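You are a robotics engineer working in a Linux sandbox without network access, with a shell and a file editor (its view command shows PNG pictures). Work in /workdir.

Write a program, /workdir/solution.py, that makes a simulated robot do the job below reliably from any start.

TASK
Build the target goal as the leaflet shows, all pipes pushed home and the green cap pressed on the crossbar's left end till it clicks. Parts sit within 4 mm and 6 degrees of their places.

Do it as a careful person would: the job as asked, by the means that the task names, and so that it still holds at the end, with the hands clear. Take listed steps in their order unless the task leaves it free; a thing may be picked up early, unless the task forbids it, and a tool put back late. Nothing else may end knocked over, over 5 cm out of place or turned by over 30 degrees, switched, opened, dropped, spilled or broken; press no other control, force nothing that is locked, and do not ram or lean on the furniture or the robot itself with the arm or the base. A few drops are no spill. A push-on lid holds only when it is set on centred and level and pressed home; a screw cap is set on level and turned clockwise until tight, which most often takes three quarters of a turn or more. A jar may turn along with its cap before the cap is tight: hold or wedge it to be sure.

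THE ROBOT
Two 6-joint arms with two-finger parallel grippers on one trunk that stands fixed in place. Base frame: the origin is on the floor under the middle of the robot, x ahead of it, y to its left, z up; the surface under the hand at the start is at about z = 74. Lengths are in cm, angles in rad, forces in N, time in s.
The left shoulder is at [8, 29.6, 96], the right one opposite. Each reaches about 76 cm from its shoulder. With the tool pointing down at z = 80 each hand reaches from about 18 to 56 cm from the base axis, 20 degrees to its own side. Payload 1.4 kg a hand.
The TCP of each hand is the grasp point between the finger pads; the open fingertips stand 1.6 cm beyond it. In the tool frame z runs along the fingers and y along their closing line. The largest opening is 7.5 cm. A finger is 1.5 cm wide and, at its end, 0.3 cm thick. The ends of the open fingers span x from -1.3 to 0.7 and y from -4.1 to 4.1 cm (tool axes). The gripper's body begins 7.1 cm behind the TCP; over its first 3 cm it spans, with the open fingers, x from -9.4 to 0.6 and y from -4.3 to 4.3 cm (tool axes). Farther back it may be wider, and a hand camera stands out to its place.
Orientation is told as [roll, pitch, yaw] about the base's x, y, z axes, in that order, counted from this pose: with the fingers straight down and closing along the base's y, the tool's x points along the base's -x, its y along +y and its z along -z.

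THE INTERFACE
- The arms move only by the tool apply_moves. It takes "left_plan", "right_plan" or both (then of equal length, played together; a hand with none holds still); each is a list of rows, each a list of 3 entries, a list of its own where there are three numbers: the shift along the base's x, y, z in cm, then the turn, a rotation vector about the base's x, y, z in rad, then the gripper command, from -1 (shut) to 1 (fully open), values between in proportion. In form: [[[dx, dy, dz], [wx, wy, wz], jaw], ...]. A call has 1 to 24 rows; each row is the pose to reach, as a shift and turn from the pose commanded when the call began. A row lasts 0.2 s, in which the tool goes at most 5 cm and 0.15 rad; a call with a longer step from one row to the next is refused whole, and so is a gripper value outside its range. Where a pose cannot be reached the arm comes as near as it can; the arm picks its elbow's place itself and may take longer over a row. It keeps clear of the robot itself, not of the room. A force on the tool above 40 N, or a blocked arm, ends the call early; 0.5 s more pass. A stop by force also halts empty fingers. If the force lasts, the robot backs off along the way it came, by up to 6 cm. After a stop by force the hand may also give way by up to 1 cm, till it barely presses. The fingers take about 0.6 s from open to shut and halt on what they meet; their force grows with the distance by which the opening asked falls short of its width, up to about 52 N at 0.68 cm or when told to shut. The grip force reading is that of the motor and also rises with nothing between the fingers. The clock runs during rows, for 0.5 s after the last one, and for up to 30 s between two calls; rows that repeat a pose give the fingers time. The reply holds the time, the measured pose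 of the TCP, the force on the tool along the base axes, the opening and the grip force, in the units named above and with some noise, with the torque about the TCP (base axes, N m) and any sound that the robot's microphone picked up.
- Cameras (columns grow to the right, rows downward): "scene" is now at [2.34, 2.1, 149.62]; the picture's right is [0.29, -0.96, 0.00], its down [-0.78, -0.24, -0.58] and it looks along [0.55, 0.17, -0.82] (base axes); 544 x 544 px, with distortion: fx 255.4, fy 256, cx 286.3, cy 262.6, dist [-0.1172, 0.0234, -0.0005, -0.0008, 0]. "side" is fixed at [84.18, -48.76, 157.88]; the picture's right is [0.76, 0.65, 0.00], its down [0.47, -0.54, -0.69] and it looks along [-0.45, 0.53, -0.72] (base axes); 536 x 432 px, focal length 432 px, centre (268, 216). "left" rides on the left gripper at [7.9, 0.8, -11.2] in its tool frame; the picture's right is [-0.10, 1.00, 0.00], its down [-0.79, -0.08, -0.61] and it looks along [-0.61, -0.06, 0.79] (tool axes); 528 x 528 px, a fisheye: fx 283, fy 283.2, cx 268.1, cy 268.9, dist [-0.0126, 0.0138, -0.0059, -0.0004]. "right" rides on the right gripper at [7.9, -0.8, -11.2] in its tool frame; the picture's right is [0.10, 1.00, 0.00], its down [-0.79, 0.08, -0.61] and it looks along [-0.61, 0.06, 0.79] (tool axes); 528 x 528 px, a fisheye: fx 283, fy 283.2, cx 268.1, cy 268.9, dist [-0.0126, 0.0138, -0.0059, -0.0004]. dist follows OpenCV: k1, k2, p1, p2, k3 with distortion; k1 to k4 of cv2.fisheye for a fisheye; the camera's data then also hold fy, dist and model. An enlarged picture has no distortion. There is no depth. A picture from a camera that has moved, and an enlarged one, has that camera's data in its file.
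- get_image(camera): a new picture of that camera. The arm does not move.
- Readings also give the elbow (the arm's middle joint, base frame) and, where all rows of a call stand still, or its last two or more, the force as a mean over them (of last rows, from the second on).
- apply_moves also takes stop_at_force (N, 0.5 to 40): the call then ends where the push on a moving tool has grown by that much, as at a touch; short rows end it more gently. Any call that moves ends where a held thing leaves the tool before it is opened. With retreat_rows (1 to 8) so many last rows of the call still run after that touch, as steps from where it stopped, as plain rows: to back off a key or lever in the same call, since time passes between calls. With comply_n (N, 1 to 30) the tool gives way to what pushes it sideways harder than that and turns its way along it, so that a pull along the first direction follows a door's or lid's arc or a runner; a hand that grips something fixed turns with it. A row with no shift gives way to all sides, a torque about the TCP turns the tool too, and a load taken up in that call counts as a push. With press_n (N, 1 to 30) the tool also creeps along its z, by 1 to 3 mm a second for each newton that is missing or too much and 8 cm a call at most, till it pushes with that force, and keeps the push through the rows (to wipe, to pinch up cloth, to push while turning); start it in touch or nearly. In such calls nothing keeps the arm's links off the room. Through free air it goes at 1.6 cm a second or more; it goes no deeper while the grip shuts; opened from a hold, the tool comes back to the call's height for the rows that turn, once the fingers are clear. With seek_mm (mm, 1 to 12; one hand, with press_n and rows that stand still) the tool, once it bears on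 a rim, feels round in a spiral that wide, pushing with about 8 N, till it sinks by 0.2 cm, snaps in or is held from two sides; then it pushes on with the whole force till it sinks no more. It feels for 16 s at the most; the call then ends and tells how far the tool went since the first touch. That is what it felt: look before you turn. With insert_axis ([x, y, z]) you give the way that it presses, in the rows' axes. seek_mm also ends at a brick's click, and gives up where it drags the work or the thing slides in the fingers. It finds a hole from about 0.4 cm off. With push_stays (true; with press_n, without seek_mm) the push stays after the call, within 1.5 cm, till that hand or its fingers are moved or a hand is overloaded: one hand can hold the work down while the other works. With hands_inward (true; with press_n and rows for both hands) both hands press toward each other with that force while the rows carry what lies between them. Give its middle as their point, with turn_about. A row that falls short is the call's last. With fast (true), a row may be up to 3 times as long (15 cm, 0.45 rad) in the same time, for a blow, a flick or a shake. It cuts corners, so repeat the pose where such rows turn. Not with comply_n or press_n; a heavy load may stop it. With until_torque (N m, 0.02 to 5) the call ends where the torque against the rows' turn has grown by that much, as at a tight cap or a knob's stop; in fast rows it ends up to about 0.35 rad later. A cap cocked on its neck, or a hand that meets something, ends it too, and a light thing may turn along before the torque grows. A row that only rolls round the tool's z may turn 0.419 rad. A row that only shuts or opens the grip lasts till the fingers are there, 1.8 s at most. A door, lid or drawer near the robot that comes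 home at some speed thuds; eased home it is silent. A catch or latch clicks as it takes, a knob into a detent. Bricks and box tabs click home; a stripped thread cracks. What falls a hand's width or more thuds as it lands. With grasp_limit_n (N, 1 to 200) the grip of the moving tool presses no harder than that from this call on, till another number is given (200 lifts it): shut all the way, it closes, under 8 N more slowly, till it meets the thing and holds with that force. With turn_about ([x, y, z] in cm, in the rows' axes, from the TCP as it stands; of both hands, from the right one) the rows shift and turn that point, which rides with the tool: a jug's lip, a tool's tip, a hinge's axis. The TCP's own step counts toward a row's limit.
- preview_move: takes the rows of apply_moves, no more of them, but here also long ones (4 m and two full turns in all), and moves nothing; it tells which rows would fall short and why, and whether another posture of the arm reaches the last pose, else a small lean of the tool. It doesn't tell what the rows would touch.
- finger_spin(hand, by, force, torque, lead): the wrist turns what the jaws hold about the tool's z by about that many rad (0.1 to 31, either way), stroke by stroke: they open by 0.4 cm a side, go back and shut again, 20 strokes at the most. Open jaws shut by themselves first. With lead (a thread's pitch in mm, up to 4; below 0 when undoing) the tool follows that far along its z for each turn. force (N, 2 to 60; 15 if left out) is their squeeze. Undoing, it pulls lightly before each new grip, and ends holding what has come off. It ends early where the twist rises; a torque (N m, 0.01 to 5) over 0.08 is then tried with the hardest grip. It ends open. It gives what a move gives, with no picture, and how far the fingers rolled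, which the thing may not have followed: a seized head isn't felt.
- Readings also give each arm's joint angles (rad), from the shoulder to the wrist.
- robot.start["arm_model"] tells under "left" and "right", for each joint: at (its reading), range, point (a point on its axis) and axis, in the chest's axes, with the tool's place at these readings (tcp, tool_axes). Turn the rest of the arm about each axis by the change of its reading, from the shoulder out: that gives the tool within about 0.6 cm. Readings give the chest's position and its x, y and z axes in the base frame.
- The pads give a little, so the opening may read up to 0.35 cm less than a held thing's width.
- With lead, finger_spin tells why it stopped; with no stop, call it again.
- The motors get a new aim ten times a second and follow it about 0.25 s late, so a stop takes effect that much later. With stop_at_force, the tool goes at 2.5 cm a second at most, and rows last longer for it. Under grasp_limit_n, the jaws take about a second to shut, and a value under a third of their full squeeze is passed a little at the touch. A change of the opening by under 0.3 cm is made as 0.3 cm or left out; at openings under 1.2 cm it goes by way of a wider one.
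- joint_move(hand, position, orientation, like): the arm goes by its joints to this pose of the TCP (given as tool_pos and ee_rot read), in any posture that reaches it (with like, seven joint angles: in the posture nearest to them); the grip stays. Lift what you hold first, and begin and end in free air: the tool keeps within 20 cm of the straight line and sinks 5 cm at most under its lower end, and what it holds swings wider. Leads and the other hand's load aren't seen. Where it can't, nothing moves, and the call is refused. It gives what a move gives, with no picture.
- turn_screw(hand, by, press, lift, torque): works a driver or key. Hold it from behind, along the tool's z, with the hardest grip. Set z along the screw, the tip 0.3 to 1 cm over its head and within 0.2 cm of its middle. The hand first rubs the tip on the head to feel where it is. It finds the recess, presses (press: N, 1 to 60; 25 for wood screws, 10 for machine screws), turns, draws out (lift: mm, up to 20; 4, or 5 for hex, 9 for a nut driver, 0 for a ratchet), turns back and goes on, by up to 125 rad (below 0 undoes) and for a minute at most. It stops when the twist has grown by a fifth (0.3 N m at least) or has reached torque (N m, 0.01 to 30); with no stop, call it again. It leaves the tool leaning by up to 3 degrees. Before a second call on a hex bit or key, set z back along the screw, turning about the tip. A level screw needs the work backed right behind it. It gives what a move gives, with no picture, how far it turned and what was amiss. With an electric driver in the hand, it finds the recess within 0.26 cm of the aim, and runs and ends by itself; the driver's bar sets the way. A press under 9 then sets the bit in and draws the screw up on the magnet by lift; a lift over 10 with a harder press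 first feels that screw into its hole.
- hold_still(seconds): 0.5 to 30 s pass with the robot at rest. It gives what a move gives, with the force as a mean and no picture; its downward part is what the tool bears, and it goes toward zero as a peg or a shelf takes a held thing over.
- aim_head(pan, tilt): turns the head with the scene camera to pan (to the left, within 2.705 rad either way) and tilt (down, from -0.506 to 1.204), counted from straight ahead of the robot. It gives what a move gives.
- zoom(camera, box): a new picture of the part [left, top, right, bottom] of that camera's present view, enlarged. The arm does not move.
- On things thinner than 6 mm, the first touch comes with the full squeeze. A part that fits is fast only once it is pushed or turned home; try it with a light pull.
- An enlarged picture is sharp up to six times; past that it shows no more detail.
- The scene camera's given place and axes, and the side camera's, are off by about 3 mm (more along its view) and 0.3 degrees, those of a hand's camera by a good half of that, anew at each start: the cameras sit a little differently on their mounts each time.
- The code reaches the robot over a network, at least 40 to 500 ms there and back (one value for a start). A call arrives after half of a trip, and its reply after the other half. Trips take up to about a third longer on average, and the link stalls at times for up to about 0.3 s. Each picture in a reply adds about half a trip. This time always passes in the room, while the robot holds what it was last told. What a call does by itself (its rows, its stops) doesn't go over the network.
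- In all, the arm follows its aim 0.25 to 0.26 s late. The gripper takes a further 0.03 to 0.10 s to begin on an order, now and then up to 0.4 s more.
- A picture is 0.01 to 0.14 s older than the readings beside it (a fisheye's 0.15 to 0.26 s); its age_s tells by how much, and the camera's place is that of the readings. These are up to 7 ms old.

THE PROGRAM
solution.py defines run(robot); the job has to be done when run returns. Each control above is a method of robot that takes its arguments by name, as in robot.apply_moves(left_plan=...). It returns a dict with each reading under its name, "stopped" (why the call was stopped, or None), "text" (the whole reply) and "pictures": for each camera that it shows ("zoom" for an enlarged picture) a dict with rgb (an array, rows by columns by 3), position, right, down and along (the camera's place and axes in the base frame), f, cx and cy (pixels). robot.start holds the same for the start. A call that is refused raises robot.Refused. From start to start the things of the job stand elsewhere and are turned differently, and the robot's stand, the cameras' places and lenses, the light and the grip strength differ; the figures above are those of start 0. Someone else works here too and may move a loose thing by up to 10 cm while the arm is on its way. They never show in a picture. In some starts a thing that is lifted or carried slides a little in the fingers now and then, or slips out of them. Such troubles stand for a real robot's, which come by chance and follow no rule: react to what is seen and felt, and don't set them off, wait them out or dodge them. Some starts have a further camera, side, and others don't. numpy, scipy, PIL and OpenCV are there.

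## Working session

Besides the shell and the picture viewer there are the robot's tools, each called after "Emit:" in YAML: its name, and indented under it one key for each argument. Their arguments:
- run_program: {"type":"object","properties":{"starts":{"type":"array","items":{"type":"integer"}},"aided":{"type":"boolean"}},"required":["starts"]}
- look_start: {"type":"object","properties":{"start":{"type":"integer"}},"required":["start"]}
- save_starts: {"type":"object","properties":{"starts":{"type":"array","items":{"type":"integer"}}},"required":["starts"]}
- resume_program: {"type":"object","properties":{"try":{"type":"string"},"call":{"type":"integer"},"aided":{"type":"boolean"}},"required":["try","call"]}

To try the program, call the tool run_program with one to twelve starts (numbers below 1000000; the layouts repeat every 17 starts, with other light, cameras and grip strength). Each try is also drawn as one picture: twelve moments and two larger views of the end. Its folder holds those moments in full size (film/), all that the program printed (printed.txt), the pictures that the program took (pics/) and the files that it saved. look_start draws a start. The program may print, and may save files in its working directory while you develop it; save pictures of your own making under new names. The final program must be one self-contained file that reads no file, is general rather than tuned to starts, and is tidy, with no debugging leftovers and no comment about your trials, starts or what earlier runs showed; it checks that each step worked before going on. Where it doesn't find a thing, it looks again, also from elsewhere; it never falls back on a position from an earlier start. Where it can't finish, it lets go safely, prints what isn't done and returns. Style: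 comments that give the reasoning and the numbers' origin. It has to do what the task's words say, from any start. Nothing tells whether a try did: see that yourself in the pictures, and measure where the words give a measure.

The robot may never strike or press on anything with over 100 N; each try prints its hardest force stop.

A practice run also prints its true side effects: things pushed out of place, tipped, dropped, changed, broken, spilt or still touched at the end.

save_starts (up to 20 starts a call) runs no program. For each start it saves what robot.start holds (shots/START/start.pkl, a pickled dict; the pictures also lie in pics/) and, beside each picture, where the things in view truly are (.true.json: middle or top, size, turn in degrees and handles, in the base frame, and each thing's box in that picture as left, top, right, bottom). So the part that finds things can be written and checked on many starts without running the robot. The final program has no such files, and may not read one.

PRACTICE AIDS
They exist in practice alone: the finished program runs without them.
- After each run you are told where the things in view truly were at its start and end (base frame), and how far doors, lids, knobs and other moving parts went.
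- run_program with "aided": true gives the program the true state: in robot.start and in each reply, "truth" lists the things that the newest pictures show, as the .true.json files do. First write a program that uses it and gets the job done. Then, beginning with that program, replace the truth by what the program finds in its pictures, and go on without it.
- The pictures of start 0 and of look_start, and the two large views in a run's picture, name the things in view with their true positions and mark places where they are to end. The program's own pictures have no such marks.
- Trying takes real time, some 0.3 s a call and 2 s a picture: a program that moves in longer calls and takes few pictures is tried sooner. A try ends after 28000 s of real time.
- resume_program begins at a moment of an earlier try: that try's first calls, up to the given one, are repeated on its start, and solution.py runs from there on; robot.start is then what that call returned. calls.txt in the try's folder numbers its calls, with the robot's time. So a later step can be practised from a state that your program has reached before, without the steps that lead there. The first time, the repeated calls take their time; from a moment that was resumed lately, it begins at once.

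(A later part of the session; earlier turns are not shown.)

```bash
cd /workdir && cat src/70_plan.py
```

```text
# ======================================================================================
# Planning: clear paths, grasps, and the way of a part from hand to hand to its seat.
# ======================================================================================

CLUTTER = 77.0               # top of the trays' rims, cradles and holders
UNSEEN = box((15, 100), (-80, 80), (TABLE, 86.5))    # as high as the tallest part stands
STANDOFF = 4.5               # a hand comes straight in from this far, and leaves so
FINGER_ROOM = 1.8            # by this much the fingers are opened wider than a part
REGRASP = 3.0                # the cost of a change of grasp; an easy posture costs about 0.5
PARKED = np.array([-0.15, -0.6, 1.2, 1.2, np.pi / 2, 0])


def cheapest_path(costs, true_cost):
    """The cheapest path from node 0 to node 1. The given costs are hopeful; an edge's true
    cost is only worked out once it lies on the best path."""
    checked = set()
    while True:
        total, before = dijkstra(costs, indices=0, return_predecessors=True)
        if np.isinf(total[1]):
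            return None
        path = [1]
        while path[0] != 0:
            path.insert(0, int(before[path[0]]))
        fresh = [edge for edge in itertools.pairwise(path) if edge not in checked]
        if not fresh:
            return path
        for edge in fresh:
            checked.add(edge)
            costs[edge] = true_cost(*edge)
            if np.isinf(costs[edge]):
                break


@functools.lru_cache
def fingers_skin(opening):
    return skin_of(fingers_shape(opening), 1.8)


def backed(tool, by=STANDOFF):
    return tool @ shift(-by * Z)


class Planner(Room):
    def obstacles(self, skip=(), arms=()):
        """Parts at rest, the robot's body and the named arms with their loads, as (pose, solids)."""
        parts = [p for p in self.parts if p.known or p.hints]       # a lost part may still be there
        parts = [p for p in parts if p not in skip and (p.holder is None or p.holder in arms)]
        fixed = ROBOT_BODY if self.known else ROBOT_BODY + [UNSEEN]
        return ([(p.pose, p.solids) for p in parts] + [(np.eye(4), fixed)] + self.stands
                + [body for arm in arms for body in arm.bodies()])

    def clearance(self, arm, q, opening, obstacles, load=None):
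        """For each posture: the gap to the nearest obstacle (3 cm at most), the lowest height of fingers
        and load, and that of the rest. `load` gives the points of a held part in the tool frame."""
        tips = fingers_skin(round(opening, 1))
        tips = tips if load is None else np.vstack([tips, load])
        points = [apply(arm.tool_at(q), np.vstack([tips, arm.palm_skin]))]
        radii = [np.zeros(len(tips)), np.full(len(arm.palm_skin), 0.5)]
        for a, b, radius in arm.limbs(q):
            n = int(norm(b[0] - a[0]) / 4) + 2
            points.append(np.linspace(a, b, n, axis=1)[:, 1:])
            radii.append(np.full(n - 1, radius + 0.7))
        points, radii = np.concatenate(points, axis=1), np.concatenate(radii)
        # The wall on the left stands at least a hand's width beyond the parts.
        wall = max([50] + [p.centre[1] + 11 for p in self.known if p.holder is None])
        gaps, heights = np.minimum(wall - points[..., 1] - radii, 3), points[..., 2] - radii
        if load is not None:     # a long part can reach back to the arm that carries it
            own = [distance_to_line(points[:, :len(tips)], a[:, None], b[:, None]) - radius
                   for a, b, radius in arm.limbs(q)]
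            gaps[:, :len(tips)] = np.minimum(gaps[:, :len(tips)], np.min(own, axis=0) - 1)
        low, high = (points - radii[:, None]).min(axis=(0, 1)), (points + radii[:, None]).max(axis=(0, 1))
        radii, squares = np.broadcast_to(radii, gaps.shape), np.sum(points ** 2, axis=2)
        for T, solids in obstacles:
            for solid in solids:
                centre, reach = apply(T, solid.centre), solid.reach + 3
                if norm(centre - np.clip(centre, low, high)) < reach:
                    near = squares - 2 * points @ centre + centre @ centre < (reach + radii) ** 2
                    if near.any():
                        distance = solid.distance(apply(inv(T), points[near])) - radii[near]
                        gaps[near] = np.minimum(gaps[near], distance)
        return np.c_[gaps.min(axis=1), heights[:, :len(tips)].min(axis=1), heights[:, len(tips):].min(axis=1)]

    def path(self, arm, goal, effort=4):
        """Postures, a row apart, that take an arm to a posture and are clear of everything."""
        obstacles = self.obstacles(arms=[self.other(arm)])
        load = apply(arm.part.value, arm.part.skin) if arm.part else None
        opening = arm.opening if arm.part else max(arm.opening, arm.jaw)
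        ends = np.array([arm.q, goal])
        at_ends = self.clearance(arm, ends, opening, obstacles, load)
        # The likely ways out from either end: backward, up, toward the shoulder or to its side.
        exits = arm.posture_for(np.array([
            shift(by) @ T for T in arm.tool_at(ends) for home in [unit((arm.base - T[:3, 3]) * (1, 1, 0))]
            for by in (-STANDOFF * T[:3, 2], 4 * Z, 14 * Z, 24 * Z, 14 * home + 2 * Z, 15 * arm.side * Y + 2 * Z)]))

        def clear(q, wanted):
            """Near the ends a path may be as tight as they are."""
            away = norm((q[:, None] - ends) * LEVERS, axis=2)
            needed = np.minimum((at_ends - 0.25 + min(wanted[0], 1) / 10 * away[..., None]).min(axis=1), wanted)
            return np.all(self.clearance(arm, q, opening, obstacles, load) >= needed, axis=1)

        # More and more random postures are tried as waypoints, with less and less room asked for.
        for count, wanted in ((0, (2.5, 81, 81)), (50, (2.2, 81, 80)), (120, (1.0, 79, 78)), (200, (0.2, 78, 77)))[:effort]:
            shares = np.clip(self.rng.uniform(-0.25, 1.25, (count, 1)), 0, 1)
            # Leaning the shoulder back or stretching the elbow lifts the hand.
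            stray = self.rng.normal((0, -0.15, -0.1, 0.1, 0, 0), (0.25, 0.25, 0.3, 0.35, 0.3, 0.4), (count, 6))
            nodes = ends[0] + shares * (ends[1] - ends[0]) + stray * self.rng.uniform(0.1, 1.3, (count, 1))
            nodes = np.vstack([ends, exits, nodes])
            nodes = nodes[(arm.leeway(nodes) > 0.04) & clear(nodes, wanted) | (np.arange(len(nodes)) < 2)]
            lengths = norm((nodes[:, None] - nodes) * LEVERS, axis=2) + 1

            def true_length(i, j):
                line = np.linspace(nodes[i], nodes[j], int(lengths[i, j] / 1.5) + 2)
                return lengths[i, j] if all(clear(q, wanted).all() for q in (line[1::4], line)) else np.inf

            if path := cheapest_path(lengths, true_length):
                marks = np.r_[0, np.cumsum(lengths[path[:-1], path[1:]])]
                shares = np.linspace(0, 1, int(marks[-1] / 3.2) + 4)[1:]
                eased = marks[-1] * (shares - 0.7 * np.sin(2 * np.pi * shares) / (2 * np.pi))
                eased = np.sort(np.r_[eased, marks[1:-1]])
                return np.array([np.interp(eased, marks, q) for q in nodes[path].T]).T
        return None

    def travel(self, arm, goal):
        postures = self.path(arm, goal)
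        if postures is None:
            raise Setback(f"no clear path for the {arm.name} arm")
        self.follow(arm, postures)

    def park(self, arm):
        """Raises an arm over its own shoulder, out of the way of the other and of the head's view."""
        if np.abs(arm.q - PARKED).max() > 0.1:
            self.travel(arm, PARKED)

    def stance(self, arm, part, grasp, T, lift, obstacles, floor=0.0, spare=0.14, push=0.0):
        """The cost of holding a part with a grasp at pose T, of moving it by `lift` from there and
        of pushing it the other way; and the twin of the pose that does it best."""
        tools = T @ part.kind.twins @ grasp.tool
        way = np.linspace(0 * lift, lift, int(norm(lift) / 4) + 2)
        q = arm.posture_for(np.stack([shift(by) @ tools for by in way] + [backed(tools)], 1))
        force = np.minimum(arm.strength(q[:, 0], -unit(lift), T[:3, 3]), push)
        strain = force[:, None] * arm.strain(q[:, 0], -unit(lift), T[:3, 3])
        pushing = q[:, 0] + strain
        leeway = np.minimum(arm.leeway(q).min(axis=1), arm.leeway(pushing) + 0.1)
        costs = (grasp.cost + 0.15 / np.maximum(leeway, 0.01) + 0.1 * np.abs(q[:, 0, 4] - np.pi / 2)
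                 + norm(strain, axis=1) + (push - force) ** 2 / 30)
        # The robot refuses a command that would take the hand into its body, even as a push.
        refused = distance_to(ROBOT_BODY, apply(arm.tool_at(pushing), arm.outline)).min(axis=1) < 1 + 7 * spare
        order = [k for k in np.argsort(costs) if leeway[k] > spare and not refused[k]]
        for some in (order[:4], order[4:]):
            if some:
                (gaps, tips, body), (shut_gaps, *_) = (
                    self.clearance(arm, q[some].reshape(-1, 6), opening, obstacles).reshape(len(some), -1, 3).min(axis=1).T
                    for opening in (grasp.width + FINGER_ROOM, grasp.width))
                total = costs[some] + 0.4 / np.maximum(gaps, 0.01) + np.maximum(floor + 0.3 - tips, 0)
                total += 3 * np.maximum(CLUTTER + 1 - body, 0) ** 2
                total[(gaps < 2 * spare) | (shut_gaps < spare - 0.14) | (tips < floor - 1.4 + 5 * spare) | (body < TABLE)] = np.inf
                if np.isfinite(total.min()):
                    return total.min(), part.kind.twins[some[total.argmin()]]
        return np.inf, None

    def meeting(self, giver, part, held, grasp, spare):
        """The cost of passing a part to the other hand, the giver's posture for it, and the twin
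        of the part to which the new grasp applies."""
        taker = self.other(giver)
        relative = inv(held.tool) @ part.kind.twins @ grasp.tool
        gaps = np.full(len(relative), 2.0)
        for arms, widths, poses in (((giver, taker), (held.width, grasp.width), relative),
                                    ((taker, giver), (grasp.width, held.width), inv(relative))):
            still, moving = (round(width + FINGER_ROOM, 1) for width in widths)
            points = np.vstack([fingers_skin(moving), arms[1].palm_skin])
            for by in (0, STANDOFF):
                live = gaps > 2 * spare
                distances = distance_to(arms[0].palm + fingers_shape(still), apply(backed(poses[live], by), points))
                gaps[live] = np.minimum(gaps[live], distances.min(axis=1))
        twins = np.flatnonzero(gaps > 2 * spare)
        offers = self.offers(giver)
        tools = giver.tool_at(offers)[:, None] @ relative[twins]
        q = taker.posture_for(np.stack([tools, backed(tools)], 2))
        leeway = np.minimum(taker.leeway(q).min(axis=2), giver.leeway(offers)[:, None])
        costs = 0.3 / np.maximum(leeway, 0.01) + 0.8 / gaps[twins] + (tools[..., 2, 3] - 90) / 30
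        obstacles, load = self.obstacles(skip=[part]), apply(inv(held.tool), part.skin)
        for flat in np.argsort(costs, axis=None)[:12]:
            i, k = np.unravel_index(flat, costs.shape)
            if leeway[i, k] < spare + 0.06:
                break
            if (self.clearance(giver, offers[i:i + 1], held.width, obstacles, load) < (2.5, 81, 81)).any():
                continue
            around = obstacles + giver.bodies(offers[i])[1:]
            if (self.clearance(taker, q[i, k], grasp.width + FINGER_ROOM, around) > (1.5, 80, 80)).all():
                limbs = taker.bodies(q[i, k, 0])[1:]
                if self.clearance(giver, offers[i:i + 1], held.width, limbs, load)[0, 0] > 1:
                    return costs[i, k], offers[i], part.kind.twins[twins[k]]
        return np.inf, None, None

    @functools.lru_cache
    def offers(self, arm):
        """Random easy postures that hold something out between the two shoulders."""
        rng = np.random.default_rng(1)
        places = rng.uniform((25, -10, 86), (46, 10, 112), (12000, 3))
        tools = pose(places, Rotation.from_quat(rng.normal(size=(len(places), 4))).as_matrix())
        q = arm.inverse(np.stack([tools, backed(tools)], 1))
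        return q[arm.leeway(q).min(axis=1) > 0.25, 0][:500]

    def useful_grasps(self, part):
        """The grasps in which only the fingers' pads meet the part. Those that have been tried on it
        cost more, so that no step goes wrong in the same way over and over."""
        result = []
        for grasp in part.kind.grasps:
            fingers = fingers_skin(round(grasp.width + FINGER_ROOM, 1))
            tools = np.array([backed(grasp.tool, by) for by in (0, 2, STANDOFF)])
            if (distance_to(part.solids, apply(tools, fingers)).min() > 0.3
                    and distance_to(self.left.palm, apply(inv(tools), part.skin)).min() > 0.8):
                tries = sum(tool is grasp.tool for tool in part.tried)
                result.append(grasp._replace(cost=grasp.cost + tries ** 2))
        return result

    def route(self, part, seat, margin=0.14):
        """The next move on the cheapest way of a part to its seat:
        ("pick", arm, grasp, twin), ("pass", posture, grasp, twin), ("put", pose) or ("fit", twin)."""
        holds = [(arm, grasp) for arm in self.arms for grasp in self.useful_grasps(part)]
        spots = self.free_spots(part, UPRIGHT) if part.reach < 6.2 and "target" not in part.name else []
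        nodes = [part.holder and (part.holder, Grasp(inv(part.value), part.holder.width, 0)), None, *holds, *spots]
        obstacles = self.obstacles(skip=[part])
        costs, moves = np.full((len(nodes),) * 2, np.inf), {}
        in_hand = [i for i, node in enumerate(nodes) if isinstance(node, tuple)]

        def spare(i):
            """A planned grasp needs more to spare than the present one, as it won't come out exactly."""
            return margin if i else margin / 2

        for i in in_hand:
            arm, grasp = nodes[i]
            if not part.holder:
                costs[0, i], twin = self.stance(arm, part, grasp, part.pose, self.lift(part), obstacles, self.floor(part), spare(0))
                moves[0, i] = "pick", arm, grasp, twin
            if arm.name in seat.hands:
                costs[i, 1], twin = self.stance(arm, part, grasp, seat.pose, seat.lift, obstacles, 0, spare(i), seat.force)
                moves[i, 1] = "fit", twin
            for j in in_hand:
                if j and nodes[j][0] is not arm:
                    costs[i, j] = REGRASP + 2 + nodes[j][1].cost
            for j, spot in enumerate(spots, 2 + len(holds)):
                cost, twin = self.stance(arm, part, grasp, spot, 3 * Z, obstacles, TABLE + 0.9, spare(i))
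                if twin is not None:
                    costs[i, j], costs[j, i] = cost + REGRASP, cost if i else np.inf
                    moves[i, j] = "put", spot @ twin

        def true_cost(i, j):
            if i in in_hand and j in in_hand:
                cost, posture, twin = self.meeting(nodes[i][0], part, nodes[i][1], nodes[j][1], spare(i))
                moves[i, j] = "pass", posture, nodes[j][1], twin
                return costs[i, j] + max(cost - 1.8, 0)
            return costs[i, j]

        path = cheapest_path(costs, true_cost)
        if path:
            return moves[0, path[1]]
        if margin > 0.1:
            return self.route(part, seat, 0.05)
        if part.hints:           # it may have been mistaken for something else
            part.lose()
        raise Setback(f"no way to bring the {part.name} to its place")

    @staticmethod
    def lift(part):
        """How a part is lifted clear of its pegs, holder or cradles."""
        return Z * (8 if part.name == "net" else 4.5)

    @staticmethod
    def floor(part):
        """The height of the table or tray on which a part lies."""
        return min(apply(part.pose, part.skin)[:, 2].min(), TRAY)

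    def free_spots(self, part, rest):
        """Poses on the bare table in front of the frame where a part can be set down."""
        points = apply(rest, part.skin)
        rest = shift((*-apply(rest, part.middle)[:2], TABLE - points[:, 2].min())) @ rest
        yaws = (0,) if part.round and abs(rest[2, 2]) > 0.5 else (-45, 0, 45, 90)
        for x, y in itertools.product((-14, -17, -11), (0, 4, -4)):
            spots = [pose((*self.frame.centre[:2] + (x, y), 0), rot(Z * yaw * DEG)) @ rest for yaw in yaws]
            spots = [spot for spot in spots if all(distance_to(solids, apply(inv(T) @ spot, part.skin)).min() > 2
                                                   for T, solids in self.obstacles(skip=[part]))]
            if spots:
                return spots
        return []

    def face(self, arm, point, avoid, also=(), lowest=80):
        """Takes an arm to where its camera sees a point well, if possible across the directions
        to `avoid`, clear of `also` too and above the height `lowest`. Tells whether it could."""
        yaw, dip, distance, up, aside, roll = np.array(list(itertools.product(
            np.arange(-150, 151, 15) * DEG, np.array([12, 25, 40, 60]) * DEG, (19, 25, 33, 44),
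            (-0.3, 0.05), (-0.45, 0, 0.45), (-1.2, 0, 1.2)))).T
        # The line of sight passes the fingertips on the camera's side, so they hide nothing.
        sights = tool_axes(yaw, np.pi / 2 - dip)
        R = sights @ spin(Z, roll) @ spin(-Y, up) @ spin(X, aside)
        eyes = point - distance[:, None] * sights[..., 2]
        q = arm.posture_for(pose(eyes - R @ arm.camera.value[:3, 3], R))
        leeway = arm.leeway(q)
        costs = distance / 25 + 0.1 / np.maximum(leeway, 0.01) + np.abs(dip - 0.4) + 0.3 * np.abs(aside)
        costs += 2.5 * np.sum((sights[..., 2] @ unit(np.atleast_2d(avoid)).T) ** 2, axis=1)
        costs += self.setbacks * np.cos(2 * yaw + 4 * dip + self.rng.uniform(0, 7)) / 4     # try elsewhere
        obstacles = self.obstacles(arms=[self.other(arm)])
        order = [k for k in np.argsort(costs) if leeway[k] > 0.12]
        cut_off = []
        for some in (order[k:k + 30] for k in range(0, len(order), 30)):
            for k, room in zip(some, self.clearance(arm, q[some], arm.jaw, [*obstacles, *also])):
                # The point lies within a part, so test the sight of places just in front of it.
                marks = point + np.array([(0, 0, -3.5), (1, 1.3, -3.5), (1, -1.3, -3.5), (-1.5, 0, -3.5)]) @ sights[k].T
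                if (len(cut_off) > 4 or any(norm(eyes[k] - eye) < 12 for eye in cut_off) or (room < (2.4, lowest, lowest)).any()
                        or hidden(marks, eyes[k], [(*obstacle, 0.2) for obstacle in obstacles]).any()):
                    continue
                postures = self.path(arm, q[k], effort=2)
                if postures is not None:
                    self.follow(arm, postures)
                    return True
                cut_off.append(eyes[k])
        return False
```

```bash
cd /workdir && sed -n 1,300p src/80_job.py
```

```text
# ======================================================================================
# Handling the parts.
# ======================================================================================

TRIES = 6                    # for each step
FIRM, LIGHT = 32, 4          # N for push fits (they take up to about 25) and for loose ones


class Seat:
    """Where a part belongs. It goes in along its own -z and takes `force` N to go home.

    `mouths` lists for each opening or pipe end that it meets: the host, the point of the host,
    and the point of the part that arrives there when `depth` cm are still to go. `play` is how
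    far off it may arrive. `halfway` is a seat on its way in, where it rests for a new grasp."""

    def __init__(self, frame, mouths, depth, force, play, axes=np.eye(3), hands=("left", "right"), halfway=None):
        self.frame, self.axes, self.hands, self.halfway = frame, axes, hands, halfway
        self.depth, self.force, self.play = depth, force, play
        self.hosts, self.points, tips = zip(*mouths)
        self.tips = np.array(tips, float)
        self.entry = depth + np.ptp(self.tips[:, 2])     # the way to go at the very first mouth

    @property
    def mouths(self):
        return np.array([apply(host.pose, point) for host, point in zip(self.hosts, self.points)])

    @property
    def pose(self):
        R, mouths = self.frame.pose[:3, :3] @ self.axes, self.mouths
        R = rot(swing(R @ (self.tips[-1] - self.tips[0]), mouths[-1] - mouths[0])) @ R
        return pose(mouths.mean(axis=0), R) @ shift(-self.tips.mean(axis=0) - self.depth * Z)

    @property
    def lift(self):
        return self.pose[:3, 2] * (self.entry + 2.5)

    def offset(self, part):
        """The part's shift and turn from its place, in the seat's axes."""
        T = inv(self.pose) @ part.pose
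        return T[:3, 3], swing(Z, T[:3, 2]) if part.round else rotvec(T[:3, :3])

    def height(self, part):
        return self.offset(part)[0][2]

    def engages(self, part, lead=-0.2):
        """Whether the part is past the first mouth, or less than `lead` short of it."""
        place, tilt = self.offset(part)
        return part.known and -2 < place[2] < self.entry + lead and norm(place[:2]) < 3 and norm(tilt) < 0.2

    def bears(self, part):
        """Whether the part is in far enough to be let go; a push fit grips after about 0.5 cm."""
        enough = min(self.depth - 0.7, np.inf if self.force == FIRM else 1.5)
        return self.engages(part) and (self.halfway or self).height(part) < enough

    def in_line(self, part, height, aside=(0, 0)):
        """The part's pose when it is lined up and has this far to go."""
        goal = self.pose @ shift((*aside, height))
        if part.round:
            goal[:3, :3] = rot(swing(part.pose[:3, 2], goal[:3, 2])) @ part.pose[:3, :3]
        return goal


class Worker(Planner):
    seat = None              # the one that is being filled
    trouble = None           # what went wrong in the last try

    def review(self, view):
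        """Checks in a view from the head that things are where they were."""
        for part, result in self.orient(view, self.known).items():
            if result.share <= FITS and part.parent is None and self.in_sight(view, part) > 0.6:
                if self.measure(part, ["scene"]).share <= FITS:
                    part.lose()

    def survey(self):
        """Looks over the whole table with the head's camera for whatever is missing."""
        for arm in self.arms:
            self.park(arm)
        tiles = [self.snap("scene", [(45, y, TRAY)], 35) for y in (38, 0, -38)]
        for view in tiles:
            self.review(view)
        if not self.leaflet.known:       # its drawings could be taken for parts
            self.search(self.leaflet, [self.snap("scene")], 0.5)
        self.search_all(self.pieces, tiles)

    def overlook(self, arm, point, avoid):
        """Looks at a stretch of the table from a hand, which also teaches the arm's errors."""
        if self.face(arm, point, avoid, lowest=89):
            self.orient(self.snap(arm.name), self.known)
            if not all(part.known for part in self.pieces):
                distance = norm(point - arm.camera.pose[:3, 3])
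                self.search_all(self.pieces, [self.snap(arm.name, [point], 0.48 * distance)])

    def find(self, parts):
        """Makes sure that these parts are known: looks from the head, then from the hands."""
        if not all(part.known for part in self.pieces):
            self.survey()
        spots = [np.array([x, y, TRAY]) for x in (30, 55) for y in (48, 24, 1, -1, -24, -48)]
        for part in parts:
            last = part.centre
            for spot in sorted(spots, key=lambda spot: norm(spot - last)):
                if not part.known:
                    arm = self.left if spot[1] > 0 else self.right
                    self.park(self.other(arm))
                    self.overlook(arm, spot, spot - self.scene.pose[:3, 3])
            if not part.known:
                raise Setback(f"the {part.name} is nowhere to be seen")

    def check_grip(self, arm):
        """Measures how a part sits in the fingers, between which it may have slid or swung."""
        if not arm.holds():
            raise Setback(f"the {arm.part.name} has slipped out")
        arm.part.unsettle(0.5)
        self.locate([self.snap(arm.name)], arm.part)

    def measure(self, part, cameras):
        """Looks at the whole of a part, and returns its Fit."""
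        part.unsettle(0.5)
        return self.locate([self.snap(name, apply(part.pose, part.skin), 3.5) for name in cameras], part)

    def reach(self, arm, part, grasp):
        """Brings the open fingers around a part."""
        part.tried.append(grasp.tool)
        arm.jaw = min(grasp.width + FINGER_ROOM, FULL_OPENING)
        self.travel(arm, arm.posture_for(backed(part.pose @ grasp.tool)))
        for attempt in range(5):
            if self.measure(part, [arm.name]).share < ABSENT and not (attempt or part.parent):
                part.lose()
                raise Setback(f"the {part.name} is not where it was")
            tool = part.pose @ grasp.tool
            if part.parent is None:          # keep the fingertips off the table
                lowest = apply(tool, fingers_skin(round(arm.jaw, 1)))[:, 2].min()
                tool = shift(Z * max(self.floor(part) + 0.25 - lowest, 0)) @ tool
            distance, angle = gap(arm.hand.pose, tool)
            if distance < 0.12 + 0.06 * attempt and angle < 2 * DEG:
                return
            if not attempt and gap(arm.hand.pose, backed(tool))[0] > 0.5:
                self.glide(arm, backed(tool))
            self.glide(arm, tool, 1.0)
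        if gap(arm.hand.pose, tool)[0] > 0.8:
            raise Setback(f"something keeps the fingers from the {part.name}")

    def close(self, arm, part, grasp):
        self.grip(arm, 0, part.kind.squeeze)
        arm.width, arm.anchor = grasp.width, arm.motors
        if not arm.holds():
            if part.hints:       # something else may have been taken for it
                part.lose()
            raise Setback(f"the fingers missed the {part.name}")
        part.attach(arm.hand)
        part.holder, arm.part = arm, part
        part.hints, part.refuted = [], []
        if part.fitted:          # the goal holds it, and the hand gives way
            part.loosen(0.1, 0)
            return
        # The closing fingers centre the part and square it up between their pads.
        part.loosen((0.05, 0.3, 0.05), np.array([2, 0.7, 2]) * DEG, arm.hand.pose)
        marks = apply(grasp.tool, [(0, 0, 0), (3, 0, 0), (0, 0, 3)])
        part.pin(marks * Z if part.round else marks, arm.hand, Y, 0, 0.06)
        part.as_grasped = part.value

    def let_go(self, arm):
        """Opens the fingers and draws the hand back."""
        part, arm.part = arm.part, None
        if part and part.holder is arm:
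            part.holder = None
            part.attach(self.frame if part.fitted else None)
        self.grip(arm, arm.opening + FINGER_ROOM)
        self.glide(arm, backed(arm.hand.pose))

    def pick(self, part, arm, grasp, twin):
        self.park(self.other(arm))
        part.relabel(twin)
        self.reach(arm, part, grasp)
        self.close(arm, part, grasp)
        self.glide(arm, shift(self.lift(part)) @ arm.hand.pose, 0.8)
        self.check_grip(arm)

    def hand_over(self, part, posture, grasp, twin):
        giver, taker = part.holder, self.other(part.holder)
        self.park(taker)
        self.travel(giver, posture)
        part.relabel(twin)
        self.reach(taker, part, grasp)
        self.close(taker, part, grasp)
        self.let_go(giver)
        self.check_grip(taker)
        self.park(giver)

    def put(self, part, spot):
        arm = part.holder
        self.travel(arm, arm.posture_for(shift(3 * Z) @ spot @ inv(part.value)))
        self.check_grip(arm)
        self.glide(arm, spot @ inv(part.value), 0.5)
        self.let_go(arm)

    def bring(self, part, seat):
        """Gets a part into a hand that can fit it."""
        for _ in range(8):
            action, *details = self.route(part, seat)
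            if action == "fit":
                return part.relabel(inv(details[0]))
            {"pick": self.pick, "pass": self.hand_over, "put": self.put}[action](part, *details)
        raise Setback(f"no grasp of the {part.name} suits its place")

    def steer(self, part, goal, lever, slant):
        """Makes a small move of a held part. Each joint that moves adds its scatter, so only
        those are used that are worth it. A turn counts like the shift that it gives at `lever`;
        an error along the goal's z counts less, and `slant` skews that direction."""
        arm, T = part.holder, part.pose
        weights = np.diag([1, 1, 0.3, lever, lever, 0.5 if part.round else lever])
        weights[:2, 2] = -slant
        weights = weights @ np.kron(np.eye(2), goal[:3, :3].T)
        J = weights @ arm.twists(arm.q, T[:3, 3])
        miss = weights @ np.r_[goal[:3, 3] - T[:3, 3], rotvec(goal[:3, :3] @ T[:3, :3].T)]
        options = []
        for used in itertools.product((0, 1), repeat=6):
            K = J * used
            step = np.linalg.solve(K.T @ K + 0.3 * np.eye(6), K.T @ miss)
            options.append((np.sum((miss - K @ step) ** 2) + np.sum((K * SCATTER) ** 2) / 2, tuple(step)))
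        step = np.clip(min(options[1:])[1], np.minimum(arm.low + 0.04 - arm.q, 0), np.maximum(arm.high - 0.04 - arm.q, 0))
        self.follow(arm, np.linspace(arm.q, arm.q + step, int(norm(step * LEVERS) / 0.4) + 2)[1:])

    def watch(self, part, seat, cameras):
        """Looks at a held part and the mouths of its seat; tells whether both were made out."""
        goal = [other for other in self.known if other.fitted]
        for other in goal[1:]:
            other.unsettle(0.3)
        stretch = np.outer((-2, np.clip(seat.height(part) - seat.depth + 1.5, 4, 7)), seat.pose[:3, 2])
        views = [self.snap(name, mouth + stretch, 2.5) for name, mouth in itertools.product(cameras, seat.mouths)]
        around = [item for view in views for item in self.orient(view, goal).items()]
        hosts = [item for item in around if item[0] in seat.hosts] or around     # the part may hide them
        result = overall(self.refit(views, [part], part.unsettle).values())
        return result.points and result.share > FITS and any(seen.share > FITS for _, seen in hosts)

    @staticmethod
    def sweep(part, seat, force):
        """The bodies of an arm that has a part home, and where its command lies when it pushes.
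        The robot refuses a command that would bring the arms together, even if it is only a push."""
        arm = part.holder
        home = arm.posture_for(seat.in_line(part, 0) @ inv(part.value))
        way, at = -seat.pose[:3, 2], seat.pose[:3, 3]
        strain = min(force, arm.strength(home, way, at)) * arm.strain(home, way, at)
        return [body for share in (0, 0.5, 1) for body in arm.bodies(home + share * strain)]

    def post_helper(self, part, seat, force):
        """Sends the other hand to watch the seat; returns the names of the cameras to use."""
        arm, helper, mouth = part.holder, self.other(part.holder), seat.mouths[0]
        if helper.part:
            return [arm.name, "scene"]
        if helper is self.right:
            mouth = seat.mouths[-1]
        # A hand doesn't see the far end of the crossbar that it holds.
        cameras = [arm.name, "scene"] if part.name == "crossbar" else [arm.name]
        sights = [mouth - self.cameras[name].pose[:3, 3] for name in cameras]
        if not self.face(helper, mouth, sights, self.sweep(part, seat, force)):
            self.park(helper)
            return [arm.name, "scene"]
        self.orient(self.snap(helper.name), self.known)
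        return cameras + [helper.name]

    def enter(self, part, seat, cameras):
        """Lines a held part up just short of a mouth and puts it in."""
        arm = part.holder
        lever = max(4.0, norm(seat.tips, axis=1).max())
        pokes = 0
        for attempt in range(16):
            if not self.watch(part, seat, cameras):
                part.rewind()
                if not self.watch(part, seat, cameras):
                    raise Setback(f"the {part.name} cannot be made out at its place")
            place, tilt = seat.offset(part)
            height = place[2] - seat.depth
            # A push fit takes only 0.1 to 0.4 cm freely.
            if height < (-0.1 if pokes > 1 and seat.force == FIRM else -0.2) and norm(place[:2]) < 0.3:
                return
            # The surest way in is an arc of one shoulder joint alone, aimed through the mouth,
            # unless the part already runs in another mouth.
            arcs = arm.twists(arm.q, part.pose[:3, 3])[:3, :2].T @ seat.pose[:3, :3]
            arc = max(arcs, key=lambda way: abs(unit(way)[2]))
            slant = arc[:2] / arc[2] if norm(arc[:2]) < 0.8 * abs(arc[2]) and not seat.halfway else np.zeros(2)
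            # If it keeps landing on the rim the pictures mislead, so it feels round in a spiral.
            aside = 0.08 * np.sqrt(max(pokes - 1, 0)) * rot(2.4 * pokes * Z)[:2, 0]
            misses = (place + np.cross(tilt, seat.tips))[:, :2] - slant * height - aside
            ready = height < 0.8 and max(norm(misses, axis=1).max() / seat.play, norm(tilt) / (2 * DEG)) < 1 + attempt / 8
            aim = -0.6 if ready else max(0.35, height / 3)
            self.steer(part, seat.in_line(part, seat.depth + aim, slant * aim + aside), lever, slant)
            pokes += ready
            if ready and seat.force and seat.height(part) > seat.depth - 0.4:
                self.press(part, seat, LIGHT)
        raise Setback(f"the {part.name} does not go in")

    def press(self, part, seat, force):
        """Leans on a held part with a force along its seat, and keeps it in line."""
        arm = part.holder
        q = arm.posture_for(seat.in_line(part, seat.height(part)) @ inv(part.value))
        push, at = -force * seat.pose[:3, 2], part.pose[:3, 3]
        commands = {arm: arm.aim(arm.motors_for(q, arm.slack)) + arm.strain(q, push, at)}
        if backer := seat.hosts[0].holder:
            commands[backer] = backer.aim(backer.anchor) + backer.strain(backer.q, -push, at)
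        self.send({a: [*np.linspace(a.command, goal, 4)[1:], goal, goal] for a, goal in commands.items()})
```

```bash
cd /workdir && sed -n 300,600p src/80_job.py
```

```text
        self.send({a: [*np.linspace(a.command, goal, 4)[1:], goal, goal] for a, goal in commands.items()})

    def slide(self, part, seat, until):
        """Moves a loosely fitting part along its seat, a short way at a time, unless it is stopped."""
        for _ in range(14):
            goal = np.clip(until, seat.height(part) - 3, seat.height(part) + 3)
            self.glide(part.holder, seat.in_line(part, goal) @ inv(part.value), 0.6)
            if goal == until or abs(seat.height(part) - goal) > 1:
                return

    def push_home(self, part, seat, least):
        """Raises the push whenever the part stops, till it stands at its full depth under well
        more than it took to move it, and eases off again."""
        way, at = seat.pose[:3, 2], seat.pose[:3, 3]
        strength = min(arm.strength(arm.q, way, at) for arm in self.arms if arm.part)
        force, moved_at, most = 4, 4, min(seat.force, strength)
        for _ in range(30):
            before = seat.height(part)
            self.press(part, seat, force)
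            # At full strength the links bend by about 1.3 cm, which the readings take for depth.
            to_go = seat.height(part) + 1.3 * force / strength
            if self.clicked:
                break
            if before - seat.height(part) > 0.5 and before > -0.3:
                moved_at = force
            elif force >= most or to_go < 0.3 and force >= max(moved_at + 8, least):
                break
            else:
                force = min(force + 4, most)
        self.press(part, seat, force / 4)
        self.press(part, seat, 0)

    def take_hold(self, part, arms, away, push, to_go=0.0):
        """Grips a part that is on the goal, ready to push it so far against the direction `away`."""
        obstacles, home = self.obstacles(skip=[part]), shift(-to_go * away) @ part.pose
        options = [(*self.stance(arm, part, grasp, home, (to_go + 0.5) * away, obstacles, 0, 0.07, push), arm, grasp)
                   for arm in arms for grasp in self.useful_grasps(part)]
        # A grasp near the outer end leaves the most room, also for the other hand.
        _, twin, arm, grasp = min(options, key=lambda o: o[0] - 0.1 * apply(home, o[3].tool[:3, 3] * Z) @ away)
        if twin is None:
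            raise Setback(f"no hand can hold the {part.name}")
        if not self.other(arm).part:
            self.park(self.other(arm))
        grasp = grasp._replace(tool=twin @ grasp.tool)
        self.reach(arm, part, grasp)
        self.close(arm, part, grasp)

    def inspect(self, part, seat, cameras):
        """Checks that a part that has been let go sits in its place, well within 4 mm and 6 degrees."""
        # Its end was hard to see between the fingers, so its depth is measured anew.
        part.loosen((0.1, 0.1, 0.3 + abs(seat.height(part)) / 2), 1 * DEG, seat.pose)
        if self.measure(part, cameras).share < ABSENT:
            part.lose()
            raise Setback(f"the {part.name} is not where it was put")
        place, tilt = seat.offset(part)
        # A target that has tipped against the side of its slot is worth one more try.
        most_tilt = 2.7 if "target" in part.name and not self.setbacks else 5
        if place[2] > 0.25 or norm(place[:2]) > 0.45 or norm(tilt) > most_tilt * DEG:
            raise Setback(f"the {part.name} is not home")

    def insert(self, part, seat):
        """Takes a part from wherever it is, perhaps half way in, as far into a seat as it goes freely.
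        Returns the names of the cameras that show it there."""
        axis, host = seat.pose[:3, 2], seat.hosts[0]
        if not seat.engages(part):
            self.bring(part, seat)
        elif not part.holder:
            self.take_hold(part, [arm for arm in self.arms if arm.name in seat.hands], axis, seat.force, max(seat.height(part), 0))
        arm = part.holder
        if not seat.engages(part):
            if not host.holder:
                self.park(self.other(arm))
            # In a new posture the hand may be 2 cm off, so it stops farther out if it can.
            far, near = (arm.posture_for(shift(seat.lift + by * axis) @ seat.pose @ inv(part.value)) for by in (1.5, 0))
            self.travel(arm, far if arm.leeway(far) > 0.05 else near)
        # The crossbar slides freely in the tees, so the other hand holds it against the cap.
        if host.name == "crossbar" and not host.holder:
            self.take_hold(host, [self.other(arm)], -axis, seat.force)
        for other in self.known:
            if other.parent is self.frame:
                other.unsettle()
        self.check_grip(arm)
        cameras = self.post_helper(part, seat, LIGHT)
        if seat.height(part) > seat.depth - 0.2:
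            self.enter(part, seat, cameras)
        if seat.force < FIRM:
            self.slide(part, seat, 0)
        return cameras

    def install(self, part, seat):
        """Takes a part all the way home, and checks that it stays there."""
        if seat.halfway and not seat.engages(part):
            self.insert(part, seat.halfway)
            if not seat.bears(part):
                raise Setback(f"the {part.name} sticks")
            self.let_go(part.holder)
        cameras = self.insert(part, seat)
        arm, helper, host = part.holder, self.other(part.holder), seat.hosts[0]
        if self.clearance(helper, helper.q[None], helper.jaw, self.sweep(part, seat, seat.force))[0, 0] < 1.8:
            cameras = self.post_helper(part, seat, seat.force)
        if seat.force:
            self.push_home(part, seat, FIRM if host.holder or self.setbacks else 0)
        arm.hand.loosen(0.1, 0.3 * DEG)
        self.measure(part, cameras)
        if not seat.bears(part) or host.holder and not self.clicked:
            raise Setback(f"the {part.name} does not go home")
        self.let_go(arm)
        self.inspect(part, seat, cameras)
        part.fitted = True
        part.attach(self.frame)
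        if host.holder:
            self.let_go(host.holder)

    def lean(self, top):
        """How far the part on top of a post is from standing over the post's socket."""
        place = apply(inv(self.frame.pose), top.centre)
        return self.frame.pose[:3, :2] @ (place[:2] - np.sign(place[:2]) * (HALF_DEPTH, HALF_WIDTH))

    def gauge(self, top, arms, avoid=None):
        """Looks at a post from these hands, and returns its lean. Given a direction to avoid, each
        hand first goes to look across it, or across the other's line of sight."""
        goal, middle = [part for part in self.known if part.fitted], top.centre - 8 * Z
        for part in goal[1:]:
            part.loosen((0.15, 0.15, 0.02), 0.6 * DEG, shift(part.centre))
        for arm in arms:
            if avoid is None or self.face(arm, middle, avoid, lowest=84):
                self.orient(self.snap(arm.name), goal)
                self.orient(self.snap(arm.name, [middle], 11), goal)
                avoid = None if avoid is None else middle - arm.camera.pose[:3, 3]
        return self.lean(top)

    def straighten(self, top):
        """A post can lean by 3 degrees in its socket and stays as it was last pushed, which may take
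        its top over 4 mm from its place. It is eased back by a pull that grows till it moves."""
        nearest_first = sorted(self.arms, key=lambda arm: arm.side * (self.frame.centre - top.centre)[1])
        for _ in range(3):
            if norm(self.gauge(top, nearest_first, X)) < 0.2:
                return
            self.take_hold(top, self.arms, Z, push=0)
            arm, pull, frame_at = top.holder, np.zeros(3), self.frame.centre
            self.gauge(top, [self.other(arm)], self.lean(top))
            # The arm's play and bending read like a move of the post, so the cameras have the last word.
            for _ in range(6):
                if norm(self.lean(top)) < 0.1 or norm(pull) > 8 or norm(self.frame.centre - frame_at) > 0.5:
                    break
                for _ in range(8):
                    if norm(self.lean(top)) > 0.05:
                        pull -= 0.3 * unit(self.lean(top))
                        self.send({arm: [arm.aim(arm.anchor) + arm.strain(arm.q, pull, top.centre)] * 2})
                self.gauge(top, self.arms)
            self.let_go(arm)

    def withdraw(self, part, seat):
        """Draws a held part back from a seat that it didn't go into, as far as the arm can."""
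        if self.measure(part, [part.holder.name, "scene"]).share < ABSENT:
            part.rewind()
            self.measure(part, [part.holder.name, "scene"])
        with contextlib.suppress(Setback):
            self.slide(part, seat, seat.entry + 2.5)
        if "cap" in part.name and part.was_lost:     # its ends look alike, so it may be the other one
            part.relabel(turn(Y * np.pi, part.middle))

    def recover(self):
        """After a setback: notes what has slipped out, and gets both arms free to move."""
        seat = self.seat
        for arm in self.arms:
            if arm.part:
                self.grip(arm, 0, arm.part.kind.squeeze)      # this also ends any push
        for arm in self.arms:
            part = arm.part
            if part and part.holder is arm and not part.fitted:
                if not arm.holds():
                    part.lose()
                    part.hints.append(seat.pose)
                elif not seat.bears(part):
                    if seat.engages(part, 2):
                        self.withdraw(part, seat)
                    continue
            if arm.jaw == 0:
                self.let_go(arm)

    def persist(self, action, *details):
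        """Carries out one step, trying again after each setback; tells whether it worked."""
        self.clicked = False
        for self.setbacks in range(TRIES):
            try:
                if self.trouble:
                    self.recover()
                action(*details)
                self.trouble = None
                return True
            except (Setback, self.robot.Refused, np.linalg.LinAlgError) as trouble:
                self.trouble = str(trouble) or "a call was refused"
        print("Giving up:", self.trouble)
        return False

    def add(self, name, seat):
        """Looks whether things have been moved, and fits the nearest part of that name."""
        self.seat = seat
        like = [part for part in self.parts if part.name == name and not part.fitted]
        self.review(self.snap("scene", [part.centre for part in self.pieces], 10))
        self.find([self.frame] + like)
        self.install(min(like, key=lambda part: (not part.holder, norm(part.centre - seat.mouths[0]))), seat)

    def prepare(self):
        """Finds all parts, and lets each hand see them from two sides."""
        self.read(self.robot.aim_head(pan=0.0, tilt=1.0))
        self.snap("scene")
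        self.find(self.pieces)
        for arm in self.arms:
            self.orient(self.snap(arm.name), self.known)
            for aside, avoid in ((0, X), (27, Y)):
                self.overlook(arm, self.frame.centre + arm.side * aside * Y + 3 * Z, avoid)
            self.park(arm)
        self.find(self.pieces)

    def fitted(self, name):
        """The parts of that name on the goal, from left to right."""
        return sorted((p for p in self.parts if p.name == name and p.fitted), key=lambda p: -p.centre[1])

    def steps(self):
        """The leaflet's steps in order: yields a part's name and its seat."""
        frame, fitted, origin = self.frame, self.fitted, np.zeros(3)

        def sockets(name, x):
            for y in (HALF_WIDTH, -HALF_WIDTH):
                yield name, Seat(frame, [(frame, (x, y, SOCKET_TOP), origin)], SOCKET_TOP - SOCKET_FLOOR, FIRM, 0.08)

        def posts(name, host, length, depth, force, play):
            for pipe in fitted(host):
                yield name, Seat(frame, [(pipe, length * Z, origin)], depth, force, play)

        yield from sockets("short pipe", HALF_DEPTH)
        tops = [(pipe, SHORT * Z, y * Y) for pipe, y in zip(fitted("short pipe"), (HALF_WIDTH, -HALF_WIDTH))]
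        yield "net", Seat(frame, tops, SOCKET_FLOOR + SHORT - SOCKET_TOP, LIGHT, 0.12)
        yield from posts("black cap", "short pipe", SHORT, CAP_DEPTH, FIRM, 0.08)
        # The tall target goes in last, as it would be in the way of the hand.
        for colour, y in (("yellow", SLOT_PITCH), ("orange", -SLOT_PITCH), ("blue", 0)):
            yield colour + " target", Seat(frame, [(frame, (SLOT_X, y, SLOT_TOP), origin)], SLOT_TOP - PLATE, 8, 0.06)
        yield from sockets("long pipe", -HALF_DEPTH)
        yield from posts("pad", "long pipe", LONG, SOCKET_FLOOR + LONG - SOCKET_TOP, LIGHT, 0.12)
        yield from posts("tee", "long pipe", LONG, TEE_DEPTH, FIRM, 0.08)
        # No one grasp spans the crossbar's whole way, so it is let go where it balances in the right tee.
        # It is never pushed, as that would tip the posts.
        (left, right), mouth, along = fitted("tee"), (0, -TEE_HALF, TEE_AXIS), rot(X * np.pi / 2)
        halfway = Seat(frame, [(right, mouth, origin)], BAR_BALANCE + TEE_HALF, 0, 0.12, along, ["right"])
        barrels = [(left, mouth, origin), (right, mouth, 2 * HALF_WIDTH * Z)]
        yield "crossbar", Seat(frame, barrels, BAR_SHAFT - 2 * HALF_WIDTH, 0, 0.12, along, ["right"], halfway)
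        yield "green cap", Seat(frame, [(fitted("crossbar")[0], origin, origin)], CAP_DEPTH, FIRM, 0.08, rot(-X * np.pi / 2), ["left"])

    def set_down(self, part):
        """Lays a held part on a free spot of the table, if need be just as it hangs in the hand."""
        arm, obstacles = part.holder, self.obstacles(skip=[part])
        held = Grasp(inv(part.value), arm.width, 0)
        hanging = [pose(R=tool_axes(0, pitch)) @ part.value for pitch in (0, 0.5)]
        self.park(self.other(arm))
        for rest in part.kind.rests + hanging:
            for spot in self.free_spots(part, rest):
                _, twin = self.stance(arm, part, held, spot, 3 * Z, obstacles, TABLE, 0.07)
                if twin is not None:
                    return self.put(part, spot @ twin)
        raise Setback(f"no place to set the {part.name} down")

    def stand_back(self):
        """Empties both hands and draws them back."""
        for arm in self.arms:
            if arm.part:
                self.set_down(arm.part)
        for arm in self.arms:
            self.park(arm)

    def missing(self):
        """The names of the parts that were never fitted, or that the head no longer sees on the goal."""
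        view = self.snap("scene", [self.frame.centre + 8 * Z], 22)
        results = self.orient(view, self.known)
        gone = [part for part, result in results.items() if result.share < ABSENT and self.in_sight(view, part) > 0.6]
        return [part.name for part in self.pieces if not part.fitted or part in gone]


def run(robot):
    worker = Worker(robot)
    if worker.persist(worker.prepare) and all(worker.persist(worker.add, *step) for step in worker.steps()):
        for top in worker.fitted("black cap") + worker.fitted("tee"):
            worker.persist(worker.straighten, top)
    if not worker.persist(worker.stand_back):
        print("The hands may not be clear.")
    missing = worker.missing()
    print("Not fitted: " + ", ".join(missing) if missing else "The goal is built, and the green cap has clicked.")
```

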